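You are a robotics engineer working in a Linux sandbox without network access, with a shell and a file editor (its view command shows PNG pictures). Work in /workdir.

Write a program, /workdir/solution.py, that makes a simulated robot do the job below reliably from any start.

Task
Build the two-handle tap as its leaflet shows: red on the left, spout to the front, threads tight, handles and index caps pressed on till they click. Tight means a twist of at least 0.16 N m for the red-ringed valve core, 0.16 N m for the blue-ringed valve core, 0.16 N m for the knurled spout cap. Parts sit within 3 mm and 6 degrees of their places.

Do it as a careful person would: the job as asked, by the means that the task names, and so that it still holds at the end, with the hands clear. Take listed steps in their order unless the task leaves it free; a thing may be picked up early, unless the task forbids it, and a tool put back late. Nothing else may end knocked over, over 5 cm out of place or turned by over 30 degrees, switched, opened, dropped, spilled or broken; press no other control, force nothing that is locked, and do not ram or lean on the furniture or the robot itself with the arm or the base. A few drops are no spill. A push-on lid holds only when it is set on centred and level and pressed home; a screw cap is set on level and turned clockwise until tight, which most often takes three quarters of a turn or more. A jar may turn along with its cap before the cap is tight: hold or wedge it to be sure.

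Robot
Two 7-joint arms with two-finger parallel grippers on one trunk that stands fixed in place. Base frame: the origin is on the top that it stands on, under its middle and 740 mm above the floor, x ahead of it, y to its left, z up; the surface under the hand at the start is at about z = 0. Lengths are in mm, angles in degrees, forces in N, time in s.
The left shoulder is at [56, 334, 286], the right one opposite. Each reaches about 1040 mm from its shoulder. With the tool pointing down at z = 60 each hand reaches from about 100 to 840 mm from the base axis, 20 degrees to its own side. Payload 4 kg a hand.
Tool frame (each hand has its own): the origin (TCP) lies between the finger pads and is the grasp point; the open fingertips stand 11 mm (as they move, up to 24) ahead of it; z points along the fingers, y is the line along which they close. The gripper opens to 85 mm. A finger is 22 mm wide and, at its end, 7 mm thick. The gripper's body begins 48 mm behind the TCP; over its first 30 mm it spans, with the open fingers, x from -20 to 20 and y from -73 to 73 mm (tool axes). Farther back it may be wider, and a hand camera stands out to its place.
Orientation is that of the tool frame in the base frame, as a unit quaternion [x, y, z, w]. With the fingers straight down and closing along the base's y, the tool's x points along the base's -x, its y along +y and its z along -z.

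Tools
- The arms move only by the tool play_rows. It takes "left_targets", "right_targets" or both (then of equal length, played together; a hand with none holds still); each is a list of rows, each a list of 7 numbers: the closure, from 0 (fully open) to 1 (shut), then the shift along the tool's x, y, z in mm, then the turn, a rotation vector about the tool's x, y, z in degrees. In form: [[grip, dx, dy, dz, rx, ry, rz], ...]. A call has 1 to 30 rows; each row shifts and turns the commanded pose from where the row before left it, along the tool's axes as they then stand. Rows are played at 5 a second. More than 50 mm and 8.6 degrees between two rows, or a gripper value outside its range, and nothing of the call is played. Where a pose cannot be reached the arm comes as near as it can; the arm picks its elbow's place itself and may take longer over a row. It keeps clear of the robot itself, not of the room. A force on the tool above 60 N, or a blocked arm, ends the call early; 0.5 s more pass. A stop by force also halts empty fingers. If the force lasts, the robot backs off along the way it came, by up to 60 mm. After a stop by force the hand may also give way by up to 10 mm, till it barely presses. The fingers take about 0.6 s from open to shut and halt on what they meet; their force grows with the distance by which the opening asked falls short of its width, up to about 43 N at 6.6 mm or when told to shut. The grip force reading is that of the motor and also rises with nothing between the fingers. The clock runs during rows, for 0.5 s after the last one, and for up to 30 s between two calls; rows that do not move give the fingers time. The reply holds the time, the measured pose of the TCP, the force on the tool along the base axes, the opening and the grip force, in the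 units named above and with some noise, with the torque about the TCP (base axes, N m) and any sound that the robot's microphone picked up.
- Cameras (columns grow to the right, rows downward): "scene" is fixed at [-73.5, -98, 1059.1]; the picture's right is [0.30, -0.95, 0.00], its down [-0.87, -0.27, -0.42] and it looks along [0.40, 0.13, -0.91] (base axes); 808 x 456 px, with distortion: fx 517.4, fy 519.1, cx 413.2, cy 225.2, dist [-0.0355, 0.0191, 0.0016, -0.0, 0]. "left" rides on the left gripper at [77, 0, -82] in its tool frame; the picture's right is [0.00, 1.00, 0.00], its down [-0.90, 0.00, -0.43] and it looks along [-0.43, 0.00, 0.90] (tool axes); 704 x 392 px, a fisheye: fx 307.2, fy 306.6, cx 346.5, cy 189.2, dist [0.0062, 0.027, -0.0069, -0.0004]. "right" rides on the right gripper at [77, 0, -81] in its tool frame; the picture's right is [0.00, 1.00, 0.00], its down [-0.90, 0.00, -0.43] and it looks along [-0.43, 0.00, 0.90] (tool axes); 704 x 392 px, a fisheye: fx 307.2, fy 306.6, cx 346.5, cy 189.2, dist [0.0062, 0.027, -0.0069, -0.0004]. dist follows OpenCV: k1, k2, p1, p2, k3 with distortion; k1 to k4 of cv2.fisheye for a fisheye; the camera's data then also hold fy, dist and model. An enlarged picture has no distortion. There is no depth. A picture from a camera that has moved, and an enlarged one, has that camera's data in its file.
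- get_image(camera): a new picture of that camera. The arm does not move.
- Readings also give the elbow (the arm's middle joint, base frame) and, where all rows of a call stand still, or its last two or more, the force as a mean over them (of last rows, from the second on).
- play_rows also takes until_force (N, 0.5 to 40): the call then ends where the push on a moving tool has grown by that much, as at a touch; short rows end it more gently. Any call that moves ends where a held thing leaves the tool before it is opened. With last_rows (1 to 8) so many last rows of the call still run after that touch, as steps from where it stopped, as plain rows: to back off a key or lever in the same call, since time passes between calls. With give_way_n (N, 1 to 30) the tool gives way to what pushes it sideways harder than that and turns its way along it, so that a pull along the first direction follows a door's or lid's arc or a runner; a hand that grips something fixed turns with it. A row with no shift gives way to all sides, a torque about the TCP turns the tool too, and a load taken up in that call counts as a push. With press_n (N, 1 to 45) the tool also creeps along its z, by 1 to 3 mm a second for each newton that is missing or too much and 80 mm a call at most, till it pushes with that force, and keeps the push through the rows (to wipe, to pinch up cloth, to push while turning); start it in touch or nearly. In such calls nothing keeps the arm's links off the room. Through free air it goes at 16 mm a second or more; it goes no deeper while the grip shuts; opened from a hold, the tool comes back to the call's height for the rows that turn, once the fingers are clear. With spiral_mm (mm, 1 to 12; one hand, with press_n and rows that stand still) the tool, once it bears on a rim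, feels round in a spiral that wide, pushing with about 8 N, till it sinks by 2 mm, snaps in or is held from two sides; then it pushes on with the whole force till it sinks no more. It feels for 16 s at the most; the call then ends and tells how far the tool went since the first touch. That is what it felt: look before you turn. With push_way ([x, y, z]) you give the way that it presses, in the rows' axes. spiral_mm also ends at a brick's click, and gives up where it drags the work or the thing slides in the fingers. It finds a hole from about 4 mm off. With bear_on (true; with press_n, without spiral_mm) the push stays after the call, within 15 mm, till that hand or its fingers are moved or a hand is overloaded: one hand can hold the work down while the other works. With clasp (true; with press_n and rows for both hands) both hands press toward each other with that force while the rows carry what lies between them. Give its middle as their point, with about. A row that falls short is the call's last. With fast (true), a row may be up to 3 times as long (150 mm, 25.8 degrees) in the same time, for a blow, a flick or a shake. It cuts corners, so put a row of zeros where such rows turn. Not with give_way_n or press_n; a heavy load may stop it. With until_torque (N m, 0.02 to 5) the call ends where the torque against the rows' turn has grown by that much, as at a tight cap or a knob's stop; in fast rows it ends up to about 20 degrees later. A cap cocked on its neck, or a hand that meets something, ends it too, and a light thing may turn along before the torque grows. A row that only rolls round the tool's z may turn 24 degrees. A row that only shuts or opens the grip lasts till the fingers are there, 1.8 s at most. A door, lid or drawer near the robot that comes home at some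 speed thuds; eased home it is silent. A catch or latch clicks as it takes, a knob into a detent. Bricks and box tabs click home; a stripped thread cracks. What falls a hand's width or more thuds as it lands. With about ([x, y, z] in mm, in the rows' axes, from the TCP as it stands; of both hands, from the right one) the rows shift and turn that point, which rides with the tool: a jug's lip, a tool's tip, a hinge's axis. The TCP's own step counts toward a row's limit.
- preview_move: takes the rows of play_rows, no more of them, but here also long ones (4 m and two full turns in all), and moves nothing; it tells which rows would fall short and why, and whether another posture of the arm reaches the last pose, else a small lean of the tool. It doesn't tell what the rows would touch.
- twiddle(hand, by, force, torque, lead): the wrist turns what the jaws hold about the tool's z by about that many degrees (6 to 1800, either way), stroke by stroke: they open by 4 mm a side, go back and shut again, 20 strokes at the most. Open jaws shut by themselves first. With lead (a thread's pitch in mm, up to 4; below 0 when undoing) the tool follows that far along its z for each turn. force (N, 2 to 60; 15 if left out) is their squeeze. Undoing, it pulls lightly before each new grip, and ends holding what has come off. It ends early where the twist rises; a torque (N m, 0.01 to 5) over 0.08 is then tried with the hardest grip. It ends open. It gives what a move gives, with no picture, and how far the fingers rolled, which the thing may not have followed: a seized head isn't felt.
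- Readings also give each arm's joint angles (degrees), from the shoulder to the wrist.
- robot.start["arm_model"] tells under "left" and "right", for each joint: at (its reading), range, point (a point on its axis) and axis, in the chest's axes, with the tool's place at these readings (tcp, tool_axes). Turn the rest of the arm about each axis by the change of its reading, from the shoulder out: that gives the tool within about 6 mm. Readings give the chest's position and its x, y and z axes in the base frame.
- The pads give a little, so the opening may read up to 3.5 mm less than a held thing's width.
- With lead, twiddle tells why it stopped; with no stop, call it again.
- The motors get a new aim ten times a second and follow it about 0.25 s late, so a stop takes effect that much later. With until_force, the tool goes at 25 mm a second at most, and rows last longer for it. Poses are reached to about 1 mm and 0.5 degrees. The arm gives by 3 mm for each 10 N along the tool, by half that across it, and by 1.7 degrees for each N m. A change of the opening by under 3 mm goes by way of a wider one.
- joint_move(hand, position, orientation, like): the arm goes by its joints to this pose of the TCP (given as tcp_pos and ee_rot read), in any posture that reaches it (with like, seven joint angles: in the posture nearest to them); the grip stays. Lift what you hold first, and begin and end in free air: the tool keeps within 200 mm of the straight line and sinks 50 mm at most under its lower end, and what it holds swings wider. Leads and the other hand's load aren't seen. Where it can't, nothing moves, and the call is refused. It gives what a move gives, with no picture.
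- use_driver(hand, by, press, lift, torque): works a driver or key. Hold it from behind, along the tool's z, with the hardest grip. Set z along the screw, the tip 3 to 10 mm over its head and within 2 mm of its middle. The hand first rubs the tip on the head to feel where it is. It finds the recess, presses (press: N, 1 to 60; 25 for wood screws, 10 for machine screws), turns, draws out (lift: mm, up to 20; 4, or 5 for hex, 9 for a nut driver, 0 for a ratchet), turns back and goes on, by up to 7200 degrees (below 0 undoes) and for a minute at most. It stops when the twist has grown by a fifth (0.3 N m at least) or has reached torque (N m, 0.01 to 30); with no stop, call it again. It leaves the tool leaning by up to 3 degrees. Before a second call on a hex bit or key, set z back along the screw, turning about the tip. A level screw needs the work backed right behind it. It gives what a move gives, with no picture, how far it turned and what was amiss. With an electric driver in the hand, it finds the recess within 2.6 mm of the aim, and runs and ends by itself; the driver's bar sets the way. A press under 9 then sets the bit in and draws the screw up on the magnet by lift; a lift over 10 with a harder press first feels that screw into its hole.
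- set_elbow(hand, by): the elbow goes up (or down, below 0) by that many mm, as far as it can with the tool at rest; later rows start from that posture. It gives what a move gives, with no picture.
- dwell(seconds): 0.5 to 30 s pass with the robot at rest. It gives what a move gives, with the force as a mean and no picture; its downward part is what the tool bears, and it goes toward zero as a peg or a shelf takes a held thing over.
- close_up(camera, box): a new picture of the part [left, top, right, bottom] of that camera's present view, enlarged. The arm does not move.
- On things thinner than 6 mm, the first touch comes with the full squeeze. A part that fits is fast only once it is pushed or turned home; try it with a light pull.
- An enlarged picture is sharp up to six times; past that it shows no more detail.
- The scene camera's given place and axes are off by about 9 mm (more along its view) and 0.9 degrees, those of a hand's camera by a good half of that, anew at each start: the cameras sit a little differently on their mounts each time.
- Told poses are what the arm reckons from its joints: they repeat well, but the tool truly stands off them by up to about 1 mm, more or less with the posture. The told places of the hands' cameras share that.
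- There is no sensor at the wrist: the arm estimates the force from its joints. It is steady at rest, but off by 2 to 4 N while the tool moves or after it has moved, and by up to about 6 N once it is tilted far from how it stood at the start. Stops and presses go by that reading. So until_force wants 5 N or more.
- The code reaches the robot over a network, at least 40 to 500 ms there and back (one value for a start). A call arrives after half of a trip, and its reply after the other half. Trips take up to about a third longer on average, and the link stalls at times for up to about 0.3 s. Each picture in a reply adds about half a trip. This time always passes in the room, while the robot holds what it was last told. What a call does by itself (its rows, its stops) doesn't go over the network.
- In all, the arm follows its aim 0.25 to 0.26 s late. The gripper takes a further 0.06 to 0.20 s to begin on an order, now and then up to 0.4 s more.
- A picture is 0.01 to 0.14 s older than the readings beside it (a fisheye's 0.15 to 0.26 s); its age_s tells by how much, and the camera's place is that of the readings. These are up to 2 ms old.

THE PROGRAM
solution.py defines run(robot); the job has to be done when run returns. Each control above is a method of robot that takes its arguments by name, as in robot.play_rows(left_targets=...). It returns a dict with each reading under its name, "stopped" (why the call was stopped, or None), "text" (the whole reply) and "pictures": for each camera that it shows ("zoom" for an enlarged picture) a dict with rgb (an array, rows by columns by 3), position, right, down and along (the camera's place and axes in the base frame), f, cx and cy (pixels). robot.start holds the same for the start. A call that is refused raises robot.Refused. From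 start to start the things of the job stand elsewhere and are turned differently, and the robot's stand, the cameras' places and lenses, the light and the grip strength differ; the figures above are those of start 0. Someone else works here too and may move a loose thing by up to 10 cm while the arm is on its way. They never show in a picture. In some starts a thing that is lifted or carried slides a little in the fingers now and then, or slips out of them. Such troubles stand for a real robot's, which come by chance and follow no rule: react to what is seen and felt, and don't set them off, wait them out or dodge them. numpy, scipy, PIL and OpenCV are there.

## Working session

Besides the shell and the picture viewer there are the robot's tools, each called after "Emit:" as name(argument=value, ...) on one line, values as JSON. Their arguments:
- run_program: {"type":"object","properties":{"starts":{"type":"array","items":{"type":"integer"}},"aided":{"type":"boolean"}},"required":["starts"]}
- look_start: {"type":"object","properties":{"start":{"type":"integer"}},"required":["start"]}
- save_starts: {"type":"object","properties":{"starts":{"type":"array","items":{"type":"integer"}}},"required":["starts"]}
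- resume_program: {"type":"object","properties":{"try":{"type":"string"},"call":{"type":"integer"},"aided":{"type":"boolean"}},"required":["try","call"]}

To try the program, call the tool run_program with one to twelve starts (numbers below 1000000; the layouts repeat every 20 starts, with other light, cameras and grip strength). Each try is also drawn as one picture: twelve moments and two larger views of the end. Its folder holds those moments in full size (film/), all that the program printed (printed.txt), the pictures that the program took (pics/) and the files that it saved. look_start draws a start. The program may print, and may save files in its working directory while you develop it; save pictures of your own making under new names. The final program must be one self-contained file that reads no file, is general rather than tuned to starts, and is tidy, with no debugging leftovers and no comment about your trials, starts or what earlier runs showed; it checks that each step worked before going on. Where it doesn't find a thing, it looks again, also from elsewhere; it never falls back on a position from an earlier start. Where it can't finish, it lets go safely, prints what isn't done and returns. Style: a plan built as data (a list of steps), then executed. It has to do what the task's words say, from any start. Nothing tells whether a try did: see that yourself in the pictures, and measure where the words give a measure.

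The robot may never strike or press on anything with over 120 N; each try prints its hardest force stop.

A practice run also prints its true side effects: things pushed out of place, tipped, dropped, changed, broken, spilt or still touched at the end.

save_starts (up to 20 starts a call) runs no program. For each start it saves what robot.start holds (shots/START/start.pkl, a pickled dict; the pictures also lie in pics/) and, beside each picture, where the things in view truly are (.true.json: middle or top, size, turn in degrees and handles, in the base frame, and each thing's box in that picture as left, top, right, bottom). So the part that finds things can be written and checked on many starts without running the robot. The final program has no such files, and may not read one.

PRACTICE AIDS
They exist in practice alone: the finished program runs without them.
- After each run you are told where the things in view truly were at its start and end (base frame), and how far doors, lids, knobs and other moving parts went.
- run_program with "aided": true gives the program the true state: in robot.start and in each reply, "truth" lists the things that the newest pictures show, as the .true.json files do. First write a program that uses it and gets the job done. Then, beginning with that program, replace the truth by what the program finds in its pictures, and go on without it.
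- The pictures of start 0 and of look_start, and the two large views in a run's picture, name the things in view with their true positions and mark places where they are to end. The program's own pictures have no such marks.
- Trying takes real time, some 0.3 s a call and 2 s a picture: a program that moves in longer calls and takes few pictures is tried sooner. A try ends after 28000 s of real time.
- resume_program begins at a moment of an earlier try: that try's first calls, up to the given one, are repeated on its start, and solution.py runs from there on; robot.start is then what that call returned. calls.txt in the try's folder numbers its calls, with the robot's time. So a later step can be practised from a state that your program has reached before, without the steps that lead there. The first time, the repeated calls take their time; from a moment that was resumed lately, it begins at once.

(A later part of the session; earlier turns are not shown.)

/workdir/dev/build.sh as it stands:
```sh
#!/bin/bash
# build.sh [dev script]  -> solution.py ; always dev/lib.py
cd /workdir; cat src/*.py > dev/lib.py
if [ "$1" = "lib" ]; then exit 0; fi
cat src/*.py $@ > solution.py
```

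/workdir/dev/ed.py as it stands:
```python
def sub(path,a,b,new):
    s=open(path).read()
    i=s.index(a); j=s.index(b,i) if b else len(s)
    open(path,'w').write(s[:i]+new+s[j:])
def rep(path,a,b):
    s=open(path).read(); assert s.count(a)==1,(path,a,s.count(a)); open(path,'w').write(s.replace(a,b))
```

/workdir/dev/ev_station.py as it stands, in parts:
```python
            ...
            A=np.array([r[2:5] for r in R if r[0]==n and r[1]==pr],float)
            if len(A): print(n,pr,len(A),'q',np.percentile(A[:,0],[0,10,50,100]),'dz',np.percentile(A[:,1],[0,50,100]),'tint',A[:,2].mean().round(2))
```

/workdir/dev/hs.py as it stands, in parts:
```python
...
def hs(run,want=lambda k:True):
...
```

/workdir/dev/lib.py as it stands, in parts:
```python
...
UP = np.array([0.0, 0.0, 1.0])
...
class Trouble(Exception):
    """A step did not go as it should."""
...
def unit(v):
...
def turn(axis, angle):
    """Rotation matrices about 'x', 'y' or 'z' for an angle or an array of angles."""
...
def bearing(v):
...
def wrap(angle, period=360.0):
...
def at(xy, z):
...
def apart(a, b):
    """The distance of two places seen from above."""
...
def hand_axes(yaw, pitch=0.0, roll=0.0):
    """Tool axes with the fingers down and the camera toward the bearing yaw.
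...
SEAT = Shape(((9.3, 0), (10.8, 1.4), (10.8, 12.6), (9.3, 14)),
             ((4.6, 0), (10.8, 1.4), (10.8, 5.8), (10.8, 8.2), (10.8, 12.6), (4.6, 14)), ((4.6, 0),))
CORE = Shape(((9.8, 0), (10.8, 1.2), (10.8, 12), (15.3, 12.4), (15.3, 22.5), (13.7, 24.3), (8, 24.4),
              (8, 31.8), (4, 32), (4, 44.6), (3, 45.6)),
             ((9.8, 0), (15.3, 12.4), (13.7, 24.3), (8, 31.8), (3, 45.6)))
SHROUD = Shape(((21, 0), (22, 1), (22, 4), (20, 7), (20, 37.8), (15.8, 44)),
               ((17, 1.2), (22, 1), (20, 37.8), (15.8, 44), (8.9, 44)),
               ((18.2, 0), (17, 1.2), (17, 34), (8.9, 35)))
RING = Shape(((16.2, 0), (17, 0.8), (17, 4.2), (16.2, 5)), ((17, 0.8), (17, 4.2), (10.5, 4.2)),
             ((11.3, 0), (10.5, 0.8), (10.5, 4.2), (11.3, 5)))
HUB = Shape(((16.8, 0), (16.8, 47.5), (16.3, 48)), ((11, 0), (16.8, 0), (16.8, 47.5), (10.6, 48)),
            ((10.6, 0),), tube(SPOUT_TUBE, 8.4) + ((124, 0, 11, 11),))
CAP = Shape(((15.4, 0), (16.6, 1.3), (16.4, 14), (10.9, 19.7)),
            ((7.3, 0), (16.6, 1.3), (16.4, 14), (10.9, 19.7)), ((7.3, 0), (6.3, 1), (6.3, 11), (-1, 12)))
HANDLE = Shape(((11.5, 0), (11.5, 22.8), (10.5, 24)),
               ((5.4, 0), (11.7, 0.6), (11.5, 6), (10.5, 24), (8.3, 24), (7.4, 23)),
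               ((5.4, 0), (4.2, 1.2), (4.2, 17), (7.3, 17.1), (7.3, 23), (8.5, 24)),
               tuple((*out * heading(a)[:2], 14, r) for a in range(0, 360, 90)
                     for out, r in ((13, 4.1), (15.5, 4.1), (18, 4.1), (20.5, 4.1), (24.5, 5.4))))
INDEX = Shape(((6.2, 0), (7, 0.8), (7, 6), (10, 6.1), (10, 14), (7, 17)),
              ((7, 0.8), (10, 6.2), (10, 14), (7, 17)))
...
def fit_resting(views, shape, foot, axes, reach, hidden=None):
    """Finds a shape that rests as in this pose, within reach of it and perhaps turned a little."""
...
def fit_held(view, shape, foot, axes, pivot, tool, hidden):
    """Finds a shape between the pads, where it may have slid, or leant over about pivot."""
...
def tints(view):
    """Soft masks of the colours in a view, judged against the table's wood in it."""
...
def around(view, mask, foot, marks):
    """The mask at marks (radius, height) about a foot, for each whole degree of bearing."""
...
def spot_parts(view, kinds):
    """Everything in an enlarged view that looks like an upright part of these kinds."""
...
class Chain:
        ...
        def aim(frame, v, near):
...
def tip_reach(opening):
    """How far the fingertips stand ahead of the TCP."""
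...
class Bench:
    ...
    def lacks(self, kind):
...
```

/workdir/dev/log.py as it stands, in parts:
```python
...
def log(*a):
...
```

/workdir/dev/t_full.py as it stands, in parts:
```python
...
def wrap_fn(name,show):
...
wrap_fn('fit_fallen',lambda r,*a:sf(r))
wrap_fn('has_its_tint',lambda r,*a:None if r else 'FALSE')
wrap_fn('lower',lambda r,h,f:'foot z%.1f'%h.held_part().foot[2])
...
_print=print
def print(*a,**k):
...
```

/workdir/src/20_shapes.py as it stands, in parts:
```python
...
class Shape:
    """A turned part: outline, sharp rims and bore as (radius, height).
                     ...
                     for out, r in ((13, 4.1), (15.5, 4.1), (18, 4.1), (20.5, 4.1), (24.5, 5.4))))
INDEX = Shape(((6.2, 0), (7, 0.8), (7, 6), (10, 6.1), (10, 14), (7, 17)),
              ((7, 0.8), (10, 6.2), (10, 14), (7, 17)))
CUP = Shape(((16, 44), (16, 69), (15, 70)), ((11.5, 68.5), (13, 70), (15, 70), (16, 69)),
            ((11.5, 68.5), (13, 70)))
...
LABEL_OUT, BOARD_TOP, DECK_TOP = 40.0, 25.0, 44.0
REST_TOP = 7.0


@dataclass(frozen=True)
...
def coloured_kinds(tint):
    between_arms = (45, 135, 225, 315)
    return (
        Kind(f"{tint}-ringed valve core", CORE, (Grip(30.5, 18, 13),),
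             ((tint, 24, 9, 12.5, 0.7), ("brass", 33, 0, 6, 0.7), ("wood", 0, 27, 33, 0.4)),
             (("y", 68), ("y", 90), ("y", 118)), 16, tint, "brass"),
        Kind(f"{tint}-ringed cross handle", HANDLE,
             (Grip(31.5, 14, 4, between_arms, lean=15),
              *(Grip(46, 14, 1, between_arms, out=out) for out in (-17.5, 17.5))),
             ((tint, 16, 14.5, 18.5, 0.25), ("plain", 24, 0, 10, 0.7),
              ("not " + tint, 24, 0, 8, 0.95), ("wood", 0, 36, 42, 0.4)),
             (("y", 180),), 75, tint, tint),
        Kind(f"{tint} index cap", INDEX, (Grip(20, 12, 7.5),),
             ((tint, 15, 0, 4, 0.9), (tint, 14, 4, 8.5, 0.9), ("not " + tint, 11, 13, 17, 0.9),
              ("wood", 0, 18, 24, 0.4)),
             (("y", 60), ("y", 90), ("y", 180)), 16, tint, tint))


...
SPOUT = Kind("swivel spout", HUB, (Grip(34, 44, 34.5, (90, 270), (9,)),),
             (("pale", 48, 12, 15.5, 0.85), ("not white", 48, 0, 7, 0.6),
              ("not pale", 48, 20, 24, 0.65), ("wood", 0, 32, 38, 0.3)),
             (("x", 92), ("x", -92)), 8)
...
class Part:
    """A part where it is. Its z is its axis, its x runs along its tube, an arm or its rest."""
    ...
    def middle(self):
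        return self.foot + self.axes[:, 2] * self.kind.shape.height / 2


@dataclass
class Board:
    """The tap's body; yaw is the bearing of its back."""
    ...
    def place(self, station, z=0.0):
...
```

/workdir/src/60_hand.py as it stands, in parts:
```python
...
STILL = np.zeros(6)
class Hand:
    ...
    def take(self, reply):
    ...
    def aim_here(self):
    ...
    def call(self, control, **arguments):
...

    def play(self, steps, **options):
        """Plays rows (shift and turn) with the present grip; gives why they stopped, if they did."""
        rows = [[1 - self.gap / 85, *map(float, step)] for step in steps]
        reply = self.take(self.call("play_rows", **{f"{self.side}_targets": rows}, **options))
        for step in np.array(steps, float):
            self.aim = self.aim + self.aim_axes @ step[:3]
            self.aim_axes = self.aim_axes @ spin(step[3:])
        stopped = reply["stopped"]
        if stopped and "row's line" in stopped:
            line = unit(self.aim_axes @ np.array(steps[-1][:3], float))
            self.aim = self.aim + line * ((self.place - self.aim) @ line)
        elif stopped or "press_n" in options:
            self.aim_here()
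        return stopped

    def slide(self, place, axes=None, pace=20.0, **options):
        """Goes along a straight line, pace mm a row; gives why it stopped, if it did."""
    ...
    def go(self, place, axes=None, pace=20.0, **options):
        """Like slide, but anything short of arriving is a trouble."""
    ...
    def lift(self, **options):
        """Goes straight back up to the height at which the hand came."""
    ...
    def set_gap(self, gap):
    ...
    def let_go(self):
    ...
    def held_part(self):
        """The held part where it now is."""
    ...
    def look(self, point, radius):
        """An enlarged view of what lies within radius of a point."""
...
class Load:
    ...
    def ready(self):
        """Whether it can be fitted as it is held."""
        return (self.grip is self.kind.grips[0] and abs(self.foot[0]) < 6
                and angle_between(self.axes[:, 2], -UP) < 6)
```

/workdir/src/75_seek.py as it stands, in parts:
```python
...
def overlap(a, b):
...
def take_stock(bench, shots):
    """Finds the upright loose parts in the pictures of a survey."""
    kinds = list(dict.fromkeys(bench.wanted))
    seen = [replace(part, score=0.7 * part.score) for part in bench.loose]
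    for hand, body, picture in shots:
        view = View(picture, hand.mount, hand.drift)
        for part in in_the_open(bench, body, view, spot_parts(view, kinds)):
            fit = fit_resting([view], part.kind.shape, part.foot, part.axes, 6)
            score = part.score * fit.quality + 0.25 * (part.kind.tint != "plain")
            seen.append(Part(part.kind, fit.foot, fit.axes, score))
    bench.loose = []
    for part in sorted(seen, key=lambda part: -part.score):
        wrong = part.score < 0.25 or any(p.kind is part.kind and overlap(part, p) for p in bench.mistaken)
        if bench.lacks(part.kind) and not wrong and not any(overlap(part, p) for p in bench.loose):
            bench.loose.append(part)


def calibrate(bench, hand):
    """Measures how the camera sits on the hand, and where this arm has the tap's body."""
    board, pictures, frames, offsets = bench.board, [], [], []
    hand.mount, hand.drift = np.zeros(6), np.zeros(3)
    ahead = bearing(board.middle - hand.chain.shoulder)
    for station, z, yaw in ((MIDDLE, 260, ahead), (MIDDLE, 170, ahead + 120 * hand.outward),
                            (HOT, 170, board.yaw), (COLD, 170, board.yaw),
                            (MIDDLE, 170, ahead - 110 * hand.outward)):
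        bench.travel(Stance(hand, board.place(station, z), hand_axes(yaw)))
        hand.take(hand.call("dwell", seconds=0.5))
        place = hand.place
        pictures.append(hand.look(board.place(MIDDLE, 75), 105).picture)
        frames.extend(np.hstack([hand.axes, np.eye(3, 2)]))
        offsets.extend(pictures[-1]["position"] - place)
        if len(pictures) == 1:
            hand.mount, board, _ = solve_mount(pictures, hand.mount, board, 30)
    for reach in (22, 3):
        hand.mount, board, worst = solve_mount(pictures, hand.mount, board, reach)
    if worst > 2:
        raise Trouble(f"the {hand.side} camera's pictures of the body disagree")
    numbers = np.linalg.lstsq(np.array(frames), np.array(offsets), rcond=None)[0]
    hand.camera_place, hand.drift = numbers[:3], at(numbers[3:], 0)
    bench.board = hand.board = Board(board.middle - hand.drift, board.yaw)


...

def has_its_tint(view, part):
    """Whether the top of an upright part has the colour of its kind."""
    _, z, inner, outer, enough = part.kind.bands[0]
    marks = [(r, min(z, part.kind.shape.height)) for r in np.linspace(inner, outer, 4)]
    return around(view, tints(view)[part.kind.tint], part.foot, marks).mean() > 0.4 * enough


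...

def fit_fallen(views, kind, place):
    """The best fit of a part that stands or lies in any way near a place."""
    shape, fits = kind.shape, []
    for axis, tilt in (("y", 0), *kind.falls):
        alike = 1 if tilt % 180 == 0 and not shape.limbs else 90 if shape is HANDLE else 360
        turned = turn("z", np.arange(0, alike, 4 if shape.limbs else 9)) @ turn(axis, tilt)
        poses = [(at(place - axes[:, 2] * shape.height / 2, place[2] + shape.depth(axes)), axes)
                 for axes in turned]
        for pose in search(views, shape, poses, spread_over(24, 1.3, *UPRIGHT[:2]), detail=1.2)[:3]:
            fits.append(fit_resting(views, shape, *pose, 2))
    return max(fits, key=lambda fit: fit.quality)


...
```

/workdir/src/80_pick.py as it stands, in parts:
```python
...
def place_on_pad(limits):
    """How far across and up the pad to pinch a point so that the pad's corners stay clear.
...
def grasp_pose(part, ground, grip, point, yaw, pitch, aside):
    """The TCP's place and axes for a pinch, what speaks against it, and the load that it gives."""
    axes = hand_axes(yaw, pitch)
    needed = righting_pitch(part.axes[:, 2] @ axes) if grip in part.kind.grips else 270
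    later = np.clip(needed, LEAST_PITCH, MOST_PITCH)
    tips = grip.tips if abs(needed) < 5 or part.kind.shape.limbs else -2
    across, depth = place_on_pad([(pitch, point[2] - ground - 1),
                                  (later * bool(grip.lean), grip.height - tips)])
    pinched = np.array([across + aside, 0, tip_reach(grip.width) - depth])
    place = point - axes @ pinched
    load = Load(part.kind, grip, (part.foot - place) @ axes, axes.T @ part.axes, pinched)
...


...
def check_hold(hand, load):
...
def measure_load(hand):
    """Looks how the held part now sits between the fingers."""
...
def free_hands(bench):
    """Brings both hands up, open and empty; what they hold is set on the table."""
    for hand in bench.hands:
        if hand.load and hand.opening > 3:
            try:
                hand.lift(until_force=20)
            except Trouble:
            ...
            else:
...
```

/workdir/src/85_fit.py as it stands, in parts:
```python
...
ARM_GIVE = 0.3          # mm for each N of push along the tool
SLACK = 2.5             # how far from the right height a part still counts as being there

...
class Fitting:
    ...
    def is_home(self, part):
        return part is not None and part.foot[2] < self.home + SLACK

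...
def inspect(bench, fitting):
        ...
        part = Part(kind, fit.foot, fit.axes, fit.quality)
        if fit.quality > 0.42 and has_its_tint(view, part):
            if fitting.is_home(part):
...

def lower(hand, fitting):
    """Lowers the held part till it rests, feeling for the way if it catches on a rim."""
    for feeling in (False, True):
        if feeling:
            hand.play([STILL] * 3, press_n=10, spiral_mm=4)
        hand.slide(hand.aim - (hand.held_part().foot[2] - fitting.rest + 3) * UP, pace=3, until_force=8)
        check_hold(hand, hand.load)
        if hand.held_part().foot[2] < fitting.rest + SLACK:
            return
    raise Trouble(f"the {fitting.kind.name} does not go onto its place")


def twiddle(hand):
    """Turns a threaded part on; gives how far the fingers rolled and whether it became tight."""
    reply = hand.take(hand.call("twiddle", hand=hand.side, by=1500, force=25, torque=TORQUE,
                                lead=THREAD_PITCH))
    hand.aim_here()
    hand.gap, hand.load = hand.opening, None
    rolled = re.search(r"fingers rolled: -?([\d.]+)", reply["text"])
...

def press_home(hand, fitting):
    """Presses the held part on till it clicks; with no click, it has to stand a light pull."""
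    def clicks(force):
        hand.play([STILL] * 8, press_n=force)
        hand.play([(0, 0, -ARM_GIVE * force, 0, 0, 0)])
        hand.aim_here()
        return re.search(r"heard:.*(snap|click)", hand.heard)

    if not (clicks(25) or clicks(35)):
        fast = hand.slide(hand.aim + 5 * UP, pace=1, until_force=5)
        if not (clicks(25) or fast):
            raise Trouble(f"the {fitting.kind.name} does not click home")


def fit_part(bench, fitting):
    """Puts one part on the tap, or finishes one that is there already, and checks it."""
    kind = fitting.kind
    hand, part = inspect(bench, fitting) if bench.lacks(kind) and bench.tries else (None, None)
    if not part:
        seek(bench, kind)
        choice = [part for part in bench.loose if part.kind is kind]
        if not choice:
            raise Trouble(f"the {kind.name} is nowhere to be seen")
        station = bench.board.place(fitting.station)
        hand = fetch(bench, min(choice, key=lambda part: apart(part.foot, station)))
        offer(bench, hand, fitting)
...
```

```bash
cd /workdir && python - <<'E'
import sys; sys.path.insert(0,'dev')
from ed import *
sub('src/20_shapes.py','INDEX = Shape(','CUP = Shape','''INDEX = Shape(((6, 0), (6.9, 1), (6.9, 6), (9.2, 6.1), (9.8, 6.8), (9.8, 14.4), (6.9, 17)),
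              ((6.9, 1), (9.8, 6.8), (9.8, 14.4), (6.9, 17)))
''')
E
dev/build.sh lib; cat > dev/ev_flip.py <<'E'
import sys; sys.path.insert(0,'/workdir/dev')
from hs import *
from multiprocessing import Pool
def one(r):
  out=[]
  for x in hs(r,lambda k:('y',180) in k.falls):
    sh=x['kind'].shape;P=[(x['foot'],x['axes']),(x['foot']+sh.height*x['axes'][:,2],x['axes']@turn('y',180))]
    if x['what']=='close': F=[fit_resting([x['v']],sh,*p,7,x['hides']) for p in P];d=[0,0,0]
    else: F=[fit_held(x['v'],sh,*p,x['foot']+x['kind'].grips[0].height*x['axes'][:,2],x['tool'],x['hides']) for p in P];d=(F[0].foot-x['foot'])@x['tool']
    out.append((x['what'],sh.height,x['flip'],F[0].quality,F[1].quality,F[1].quality-F[0].quality,*d))
  return out
if __name__=='__main__':
  R=sum(Pool(2).map(one,sys.argv[1:]),[])
  for k in sorted({r[:3] for r in R}):
    A=np.array([r[3:] for r in R if r[:3]==k]);print(*k,len(A),'up',np.percentile(A[:,0],[0,50,100]),'flip',np.percentile(A[:,1],[0,50,100]),'diff',np.percentile(A[:,2],[0,10,50,90,100]),np.median(A[:,3:],0) if k[0]=='held' else '')
E
time python dev/ev_flip.py 020_start{57,49,54,39,43,58,55,53}
```

```text
close 17 False 52 up [0.63 0.81 0.89] flip [0.38 0.47 0.55] diff [-0.5  -0.43 -0.33 -0.24 -0.21] 
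close 17 True 16 up [0.59 0.7  0.8 ] flip [0.69 0.78 0.86] diff [0.05 0.06 0.1  0.13 0.16] 
close 19.7 False 16 up [0.65 0.76 0.87] flip [0.21 0.34 0.46] diff [-0.65 -0.58 -0.43 -0.27 -0.24] 
close 24 False 50 up [0.65 0.79 0.83] flip [0.42 0.53 0.63] diff [-0.36 -0.3  -0.24 -0.2  -0.14] 
close 24 True 8 up [0.43 0.46 0.5 ] flip [0.65 0.76 0.79] diff [0.2  0.24 0.29 0.34 0.36] 
close 44 False 39 up [0.56 0.79 0.89] flip [0.23 0.36 0.54] diff [-0.58 -0.57 -0.4  -0.29 -0.16] 
held 17 False 21 up [0.65 0.77 0.87] flip [0.42 0.56 0.67] diff [-0.34 -0.29 -0.22 -0.14 -0.06] [-0.01  0.14  0.02]
held 17 True 7 up [0.53 0.56 0.58] flip [0.63 0.68 0.73] diff [0.09 0.09 0.13 0.14 0.14] [ 3.26 -0.07 -4.75]
held 19.7 False 8 up [0.67 0.74 0.77] flip [0.45 0.57 0.6 ] diff [-0.24 -0.23 -0.17 -0.13 -0.12] [-0.16  0.17  0.63]
held 24 False 20 up [0.83 0.89 0.92] flip [0.45 0.56 0.67] diff [-0.41 -0.4  -0.31 -0.25 -0.21] [-0.36  0.21  0.25]
held 44 False 18 up [0.7  0.81 0.88] flip [0.44 0.52 0.64] diff [-0.37 -0.34 -0.27 -0.2  -0.16] [0.02 0.22 0.02]
real	0m27.782s
user	0m52.641s
sys	0m0.364s
```

```bash
cd /workdir && python - <<'E'
import sys; sys.path.insert(0,'dev')
from ed import *
rep('src/20_shapes.py','''             ((tint, 15, 0, 4, 0.9), (tint, 14, 4, 8.5, 0.9), ("not " + tint, 11, 13, 17, 0.9),''',
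'''             ((tint, 14, 4, 8.5, 0.85), (tint, 15, 0, 4, 0.85), ("not " + tint, 11, 13, 17, 0.9),''')
rep('src/20_shapes.py','''        return self.foot + self.axes[:, 2] * self.kind.shape.height / 2
''','''        return self.foot + self.axes[:, 2] * self.kind.shape.height / 2

    def turned_over(self):
        return Part(self.kind, 2 * self.middle - self.foot, self.axes @ turn("y", 180))
''')
sub('src/75_seek.py','def has_its_tint','def fit_fallen','''def tint_share(view, part):
    """How much of the colour of its kind shows on top of an upright part; 1 is all of it."""
    _, z, inner, outer, enough = part.kind.bands[0]
    marks = [(r, min(z, part.kind.shape.height)) for r in np.linspace(inner, outer, 4)]
    return around(view, tints(view)[part.kind.tint], part.foot, marks).mean() / enough


def look_closely(bench, hand, part):
    """Measures a loose part anew from where the hand is; it is forgotten if it is not there."""
    kind = part.kind
    extent = 45 * (kind is SPOUT)
    view = hand.look(part.middle + extent * part.axes[:, 0], 65 + extent)
    guesses = [part] + [p for p in spot_parts(view, [kind] * int(part.upright))
                        if apart(p.foot, part.foot) < 30]
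    if ON_ITS_HEAD in kind.falls and abs(wrap(part.tilt, 180)) < 5:
        guesses += [guess.turned_over() for guess in guesses]
    fit = max((fit_resting([view], kind.shape, p.foot, p.axes, 7, hand.hides) for p in guesses),
              key=lambda fit: fit.quality)
    seen = Part(kind, fit.foot, fit.axes)
    if fit.quality < 0.45 or seen.upright and tint_share(view, seen) < 0.2:
        bench.loose.remove(part)
        bench.mistaken.append(part)
        raise Trouble(f"the {kind.name} is not where it was")
    part.foot, part.axes = fit.foot, fit.axes


''')
rep('src/75_seek.py','''            score = part.score * fit.quality + 0.25 * (part.kind.tint != "plain")
            seen.append(Part(part.kind, fit.foot, fit.axes, score))
''','''            score = part.score * fit.quality + 0.25 * (part.kind.tint != "plain")
            doubts = sum(p.kind is part.kind and overlap(part, p) for p in bench.mistaken)
            seen.append(Part(part.kind, fit.foot, fit.axes, score * 0.4 ** doubts))
''')
rep('src/75_seek.py','''        wrong = part.score < 0.25 or any(p.kind is part.kind and overlap(part, p) for p in bench.mistaken)
        if bench.lacks(part.kind) and not wrong and not any(overlap(part, p) for p in bench.loose):
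''','''        if (part.score > 0.25 and bench.lacks(part.kind)
                and not any(overlap(part, other) for other in bench.loose)):
''')
s=open('src/20_shapes.py').read().replace('("y", 180)','ON_ITS_HEAD').replace('turn ON_ITS_HEAD','turn("y", 180)').replace('turnON_ITS_HEAD','turn(*ON_ITS_HEAD)').replace('REST_TOP = 7.0\n','REST_TOP = 7.0\nON_ITS_HEAD = ("y", 180)\n');open('src/20_shapes.py','w').write(s)
rep('src/85_fit.py','has_its_tint(view, part):','tint_share(view, part) > 0.35:')
rep('src/80_pick.py','''    across, depth = place_on_pad([(pitch, point[2] - ground - 1),
                                  (later * bool(grip.lean), grip.height - tips)])
''','''    righted = hand_axes(yaw, later * bool(grip.lean)) @ axes.T
    height = part.kind.shape.depth(righted @ part.axes) + righted[2] @ (point - part.foot)
    across, depth = place_on_pad([(pitch, point[2] - ground - 1),
                                  (later * bool(grip.lean), height - tips)])
''')
rep('src/60_hand.py','abs(self.foot[0]) < 6','abs(self.foot[0]) < 7.5')
rep('src/80_pick.py','''    for hand in bench.hands:
        if hand.load and hand.opening > 3:''','''    for hand in bench.hands:
        if hand.load:
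            hand.rest()
        if hand.load and hand.opening > 3:''')
rep('src/75_seek.py','hand.take(hand.call("dwell", seconds=0.5))','hand.rest()')
rep('src/60_hand.py','''    def play(self, steps''','''    def rest(self):
        self.take(self.call("dwell", seconds=0.5))

    def play(self, steps''')
sub('src/85_fit.py','def lower','def twiddle','''def lower(hand, fitting):
    """Lowers the held part till it rests, feeling for the way if it catches on a rim."""
    def left():
        return hand.held_part().foot[2] - fitting.rest

    for feeling in (False, False, True):
        if feeling:
            hand.play([STILL] * 3, press_n=10, spiral_mm=4)
        hand.slide(hand.aim - (left() + 3) * UP, pace=3, until_force=8)
        check_hold(hand, hand.load)
        if left() > SLACK:
            measure_load(hand)
        if left() < SLACK:
            return
    raise Trouble(f"the {fitting.kind.name} does not go onto its place")


''')
sub('src/85_fit.py','def press_home','def fit_part','''def press_home(hand, fitting):
    """Lets go of the part and presses it on with the shut fingertips till it clicks.

    Fingers that still gripped it could lever it out again as the push eases.
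    """
    hand.let_go()
    hand.lift()
    hand.set_gap(0)
    home = hand.board.place(fitting.station, fitting.home + fitting.kind.shape.height + tip_reach(0))
    for force in (20, 35):
        hand.go(home + 10 * UP, hand_axes(bearing(hand.axes[:, 0])), pace=5, until_force=9)
        hand.slide(home, pace=2, until_force=7)
        hand.play([STILL] * 10, press_n=force)
        short = hand.place[2] - home[2]
        hand.play([(0, 0, -ARM_GIVE * force / 3, 0, 0, 0)] * 3)
        hand.aim_here()
        hand.go(home + 10 * UP, pace=3)
        sounds = re.findall(r"snap|click|pop", " ".join(re.findall(r"heard:.*", hand.heard)))
        if sounds and sounds[-1] != "pop":
            return
    if sounds or short > 1:
        raise Trouble(f"the {fitting.kind.name} does not click home")


''')
rep('dev/t_full.py',"wrap_fn('has_its_tint',lambda r,*a:None if r else 'FALSE')","wrap_fn('tint_share',lambda r,*a:None if r>0.6 or r<0.1 else '%.2f'%r)")
rep('dev/ev_station.py',"has_its_tint(","tint_share(")
rep('dev/ev_station.py',"A[:,2].mean().round(2)","np.percentile(A[:,2],[0,50,100])")
E
grep -n "ON_ITS_HEAD" src/*.py | cut -c1-140; dev/build.sh lib; cat > /tmp/d.py <<'E'
import sys; sys.path.insert(0,'/workdir/dev')
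from hs import *
from multiprocessing import Pool
def one(r): return [(x['kind'].name.split()[-1]+str(x['kind'].shape.height),tint_share(x['v'],Part(x['kind'],x['foot'],x['axes']))) for x in hs(r) if x['what']=='close' and not x['flip']]
R=sum(Pool(2).map(one,[d.split('/')[-1] for d in glob.glob('/workdir/runs/020*')]),[])
for k in sorted({r[0] for r in R}): print(k,np.percentile([r[1] for r in R if r[0]==k],[0,5,50]))
E
python /tmp/d.py;  time python dev/ev_station.py 020_start{49,54,43,58,55,53,47,41}
```

```text
src/20_shapes.py:78:ON_ITS_HEAD = ("y", 180)
src/20_shapes.py:127:             (ON_ITS_HEAD,), 75, tint, tint),
src/20_shapes.py:131:             (("y", 60), ("y", 90), ON_ITS_HEAD), 16, tint, tint))
src/20_shapes.py:141:                     (("y", 93), ON_ITS_HEAD), 20)
src/20_shapes.py:154:                 (("y", 90), ON_ITS_HEAD), 35)
src/20_shapes.py:184:        return Part(self.kind, 2 * self.middle - self.foot, self.axes @ turn(*ON_ITS_HEAD))
src/75_seek.py:135:    if ON_ITS_HEAD in kind.falls and abs(wrap(part.tilt, 180)) < 5:
cap17 [0.93 1.01 1.15]
cap19.7 [1.11 1.11 1.11]
core45.6 [0.73 0.77 1.01]
handle24 [0.86 0.94 1.06]
ring5 [1.11 1.11 1.11]
seat14 [1.11 1.11 1.11]
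shroud44 [1.18 1.18 1.18]
spout48 [1.18 1.18 1.18]
cap17 True 16 q [0.54 0.56 0.64 0.75] dz [0.33 1.31 1.79] tint [1.03 1.16 1.18]
cap17 False 16 q [0.35 0.37 0.4  0.45] dz [-4.69 -3.55 -1.59] tint [0. 0. 0.]
cap19.7 True 8 q [0.63 0.65 0.67 0.73] dz [-0.68  0.05  0.34] tint [1.11 1.11 1.11]
cap19.7 False 16 q [0.31 0.32 0.41 0.48] dz [-2.19 -0.83  1.22] tint [0.17 0.25 0.35]
core45.6 True 16 q [0.65 0.71 0.76 0.81] dz [-0.43  0.1   0.67] tint [0.98 1.1  1.13]
core45.6 False 28 q [0.13 0.16 0.26 0.4 ] dz [-4.86 -2.2  10.65] tint [0.   0.   0.27]
handle24 True 16 q [0.58 0.63 0.67 0.73] dz [-0.67 -0.04  0.45] tint [1.32 1.48 1.76]
handle24 False 40 q [0.15 0.17 0.22 0.32] dz [-3.67 -1.55 16.51] tint [0.   0.2  0.44]
ring5 True 8 q [0.56 0.57 0.59 0.67] dz [-2.81 -1.48 -0.83] tint [0.77 0.78 0.78]
seat14 True 16 q [0.81 0.83 0.88 0.93] dz [-2.08 -0.03  2.02] tint [0.94 1.   1.06]
seat14 False 3 q [0.4  0.42 0.48 0.48] dz [18.16 18.26 19.78] tint [0.03 0.04 0.08]
shroud44 True 16 q [0.55 0.64 0.67 0.73] dz [-0.78 -0.06  1.55] tint [1.06 1.1  1.15]
shroud44 False 22 q [0.18 0.18 0.22 0.29] dz [-0.22  2.56  7.27] tint [0.14 0.23 0.48]
spout48 True 25 q [0.48 0.57 0.64 0.71] dz [-2.09 -0.47  1.52] tint [0.9  1.17 1.18]
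spout48 False 8 q [0.21 0.24 0.26 0.31] dz [-3.29 -1.83 -0.51] tint [0.41 0.61 0.92]
real	1m30.816s
user	2m49.001s
sys	0m5.706s
```

```bash
cd /workdir && python - <<'E'
import sys; sys.path.insert(0,'dev')
from ed import *
rep('src/85_fit.py','tint_share(view, part) > 0.35','tint_share(view, part) > 0.55')
rep('src/75_seek.py','tint_share(view, seen) < 0.2','tint_share(view, seen) < 0.25')
rep('src/85_fit.py','part.foot[2] < self.home + SLACK','part.foot[2] < self.home + 3')
rep('src/85_fit.py','# how far from the right height a part still counts as being there','# how far over the right height a lowered part may come to rest')
E
cat > dev/t_drop.py <<'E'
_offer=offer;DROPPED=set();RNG=[]
def offer(bench,hand,fitting):
    if not RNG: RNG.append(np.random.default_rng(int(hand.lens['rgb'].sum())))
    rng=RNG[0]
    if fitting not in DROPPED:
        DROPPED.add(fitting)
        if rng.random()<DROP.get(fitting.kind.shape,0.4):
            u=rng.uniform(0,0.85);goal=hand.board.place(fitting.station,200);start=hand.aim.copy()
            p=start+u*(goal-start);d=unit(at(goal-start,0))*rng.uniform(0,20)
            if apart(p,bench.board.middle)<200: p[2]=195
            hand.go(at(start,p[2]));hand.slide(p)
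            log('   DROP',fitting.kind.name,'u%.2f'%u,hand.place)
            hand.gap=hand.opening+6;hand.play([[*d@hand.aim_axes,0,0,0]]*2);hand.set_gap(0)
            raise Trouble('DROP')
    return _offer(bench,hand,fitting)
DROP={RING:0.7,HUB:0.7,CAP:0.7,SEAT:0.4,CORE:0.25,SHROUD:0.4,HANDLE:0.35,INDEX:0.6}
def print(*a,**k):
    if 'file' in k: return _print(*a,**k)
    log('!!!!!',*a)
    if 'Trouble' not in str(a[0]): _print(str(a[0])[:60])
E
dev/build.sh dev/log.py dev/t_full.py dev/t_drop.py; python -c "import solution"
```

```text
(no output)
```

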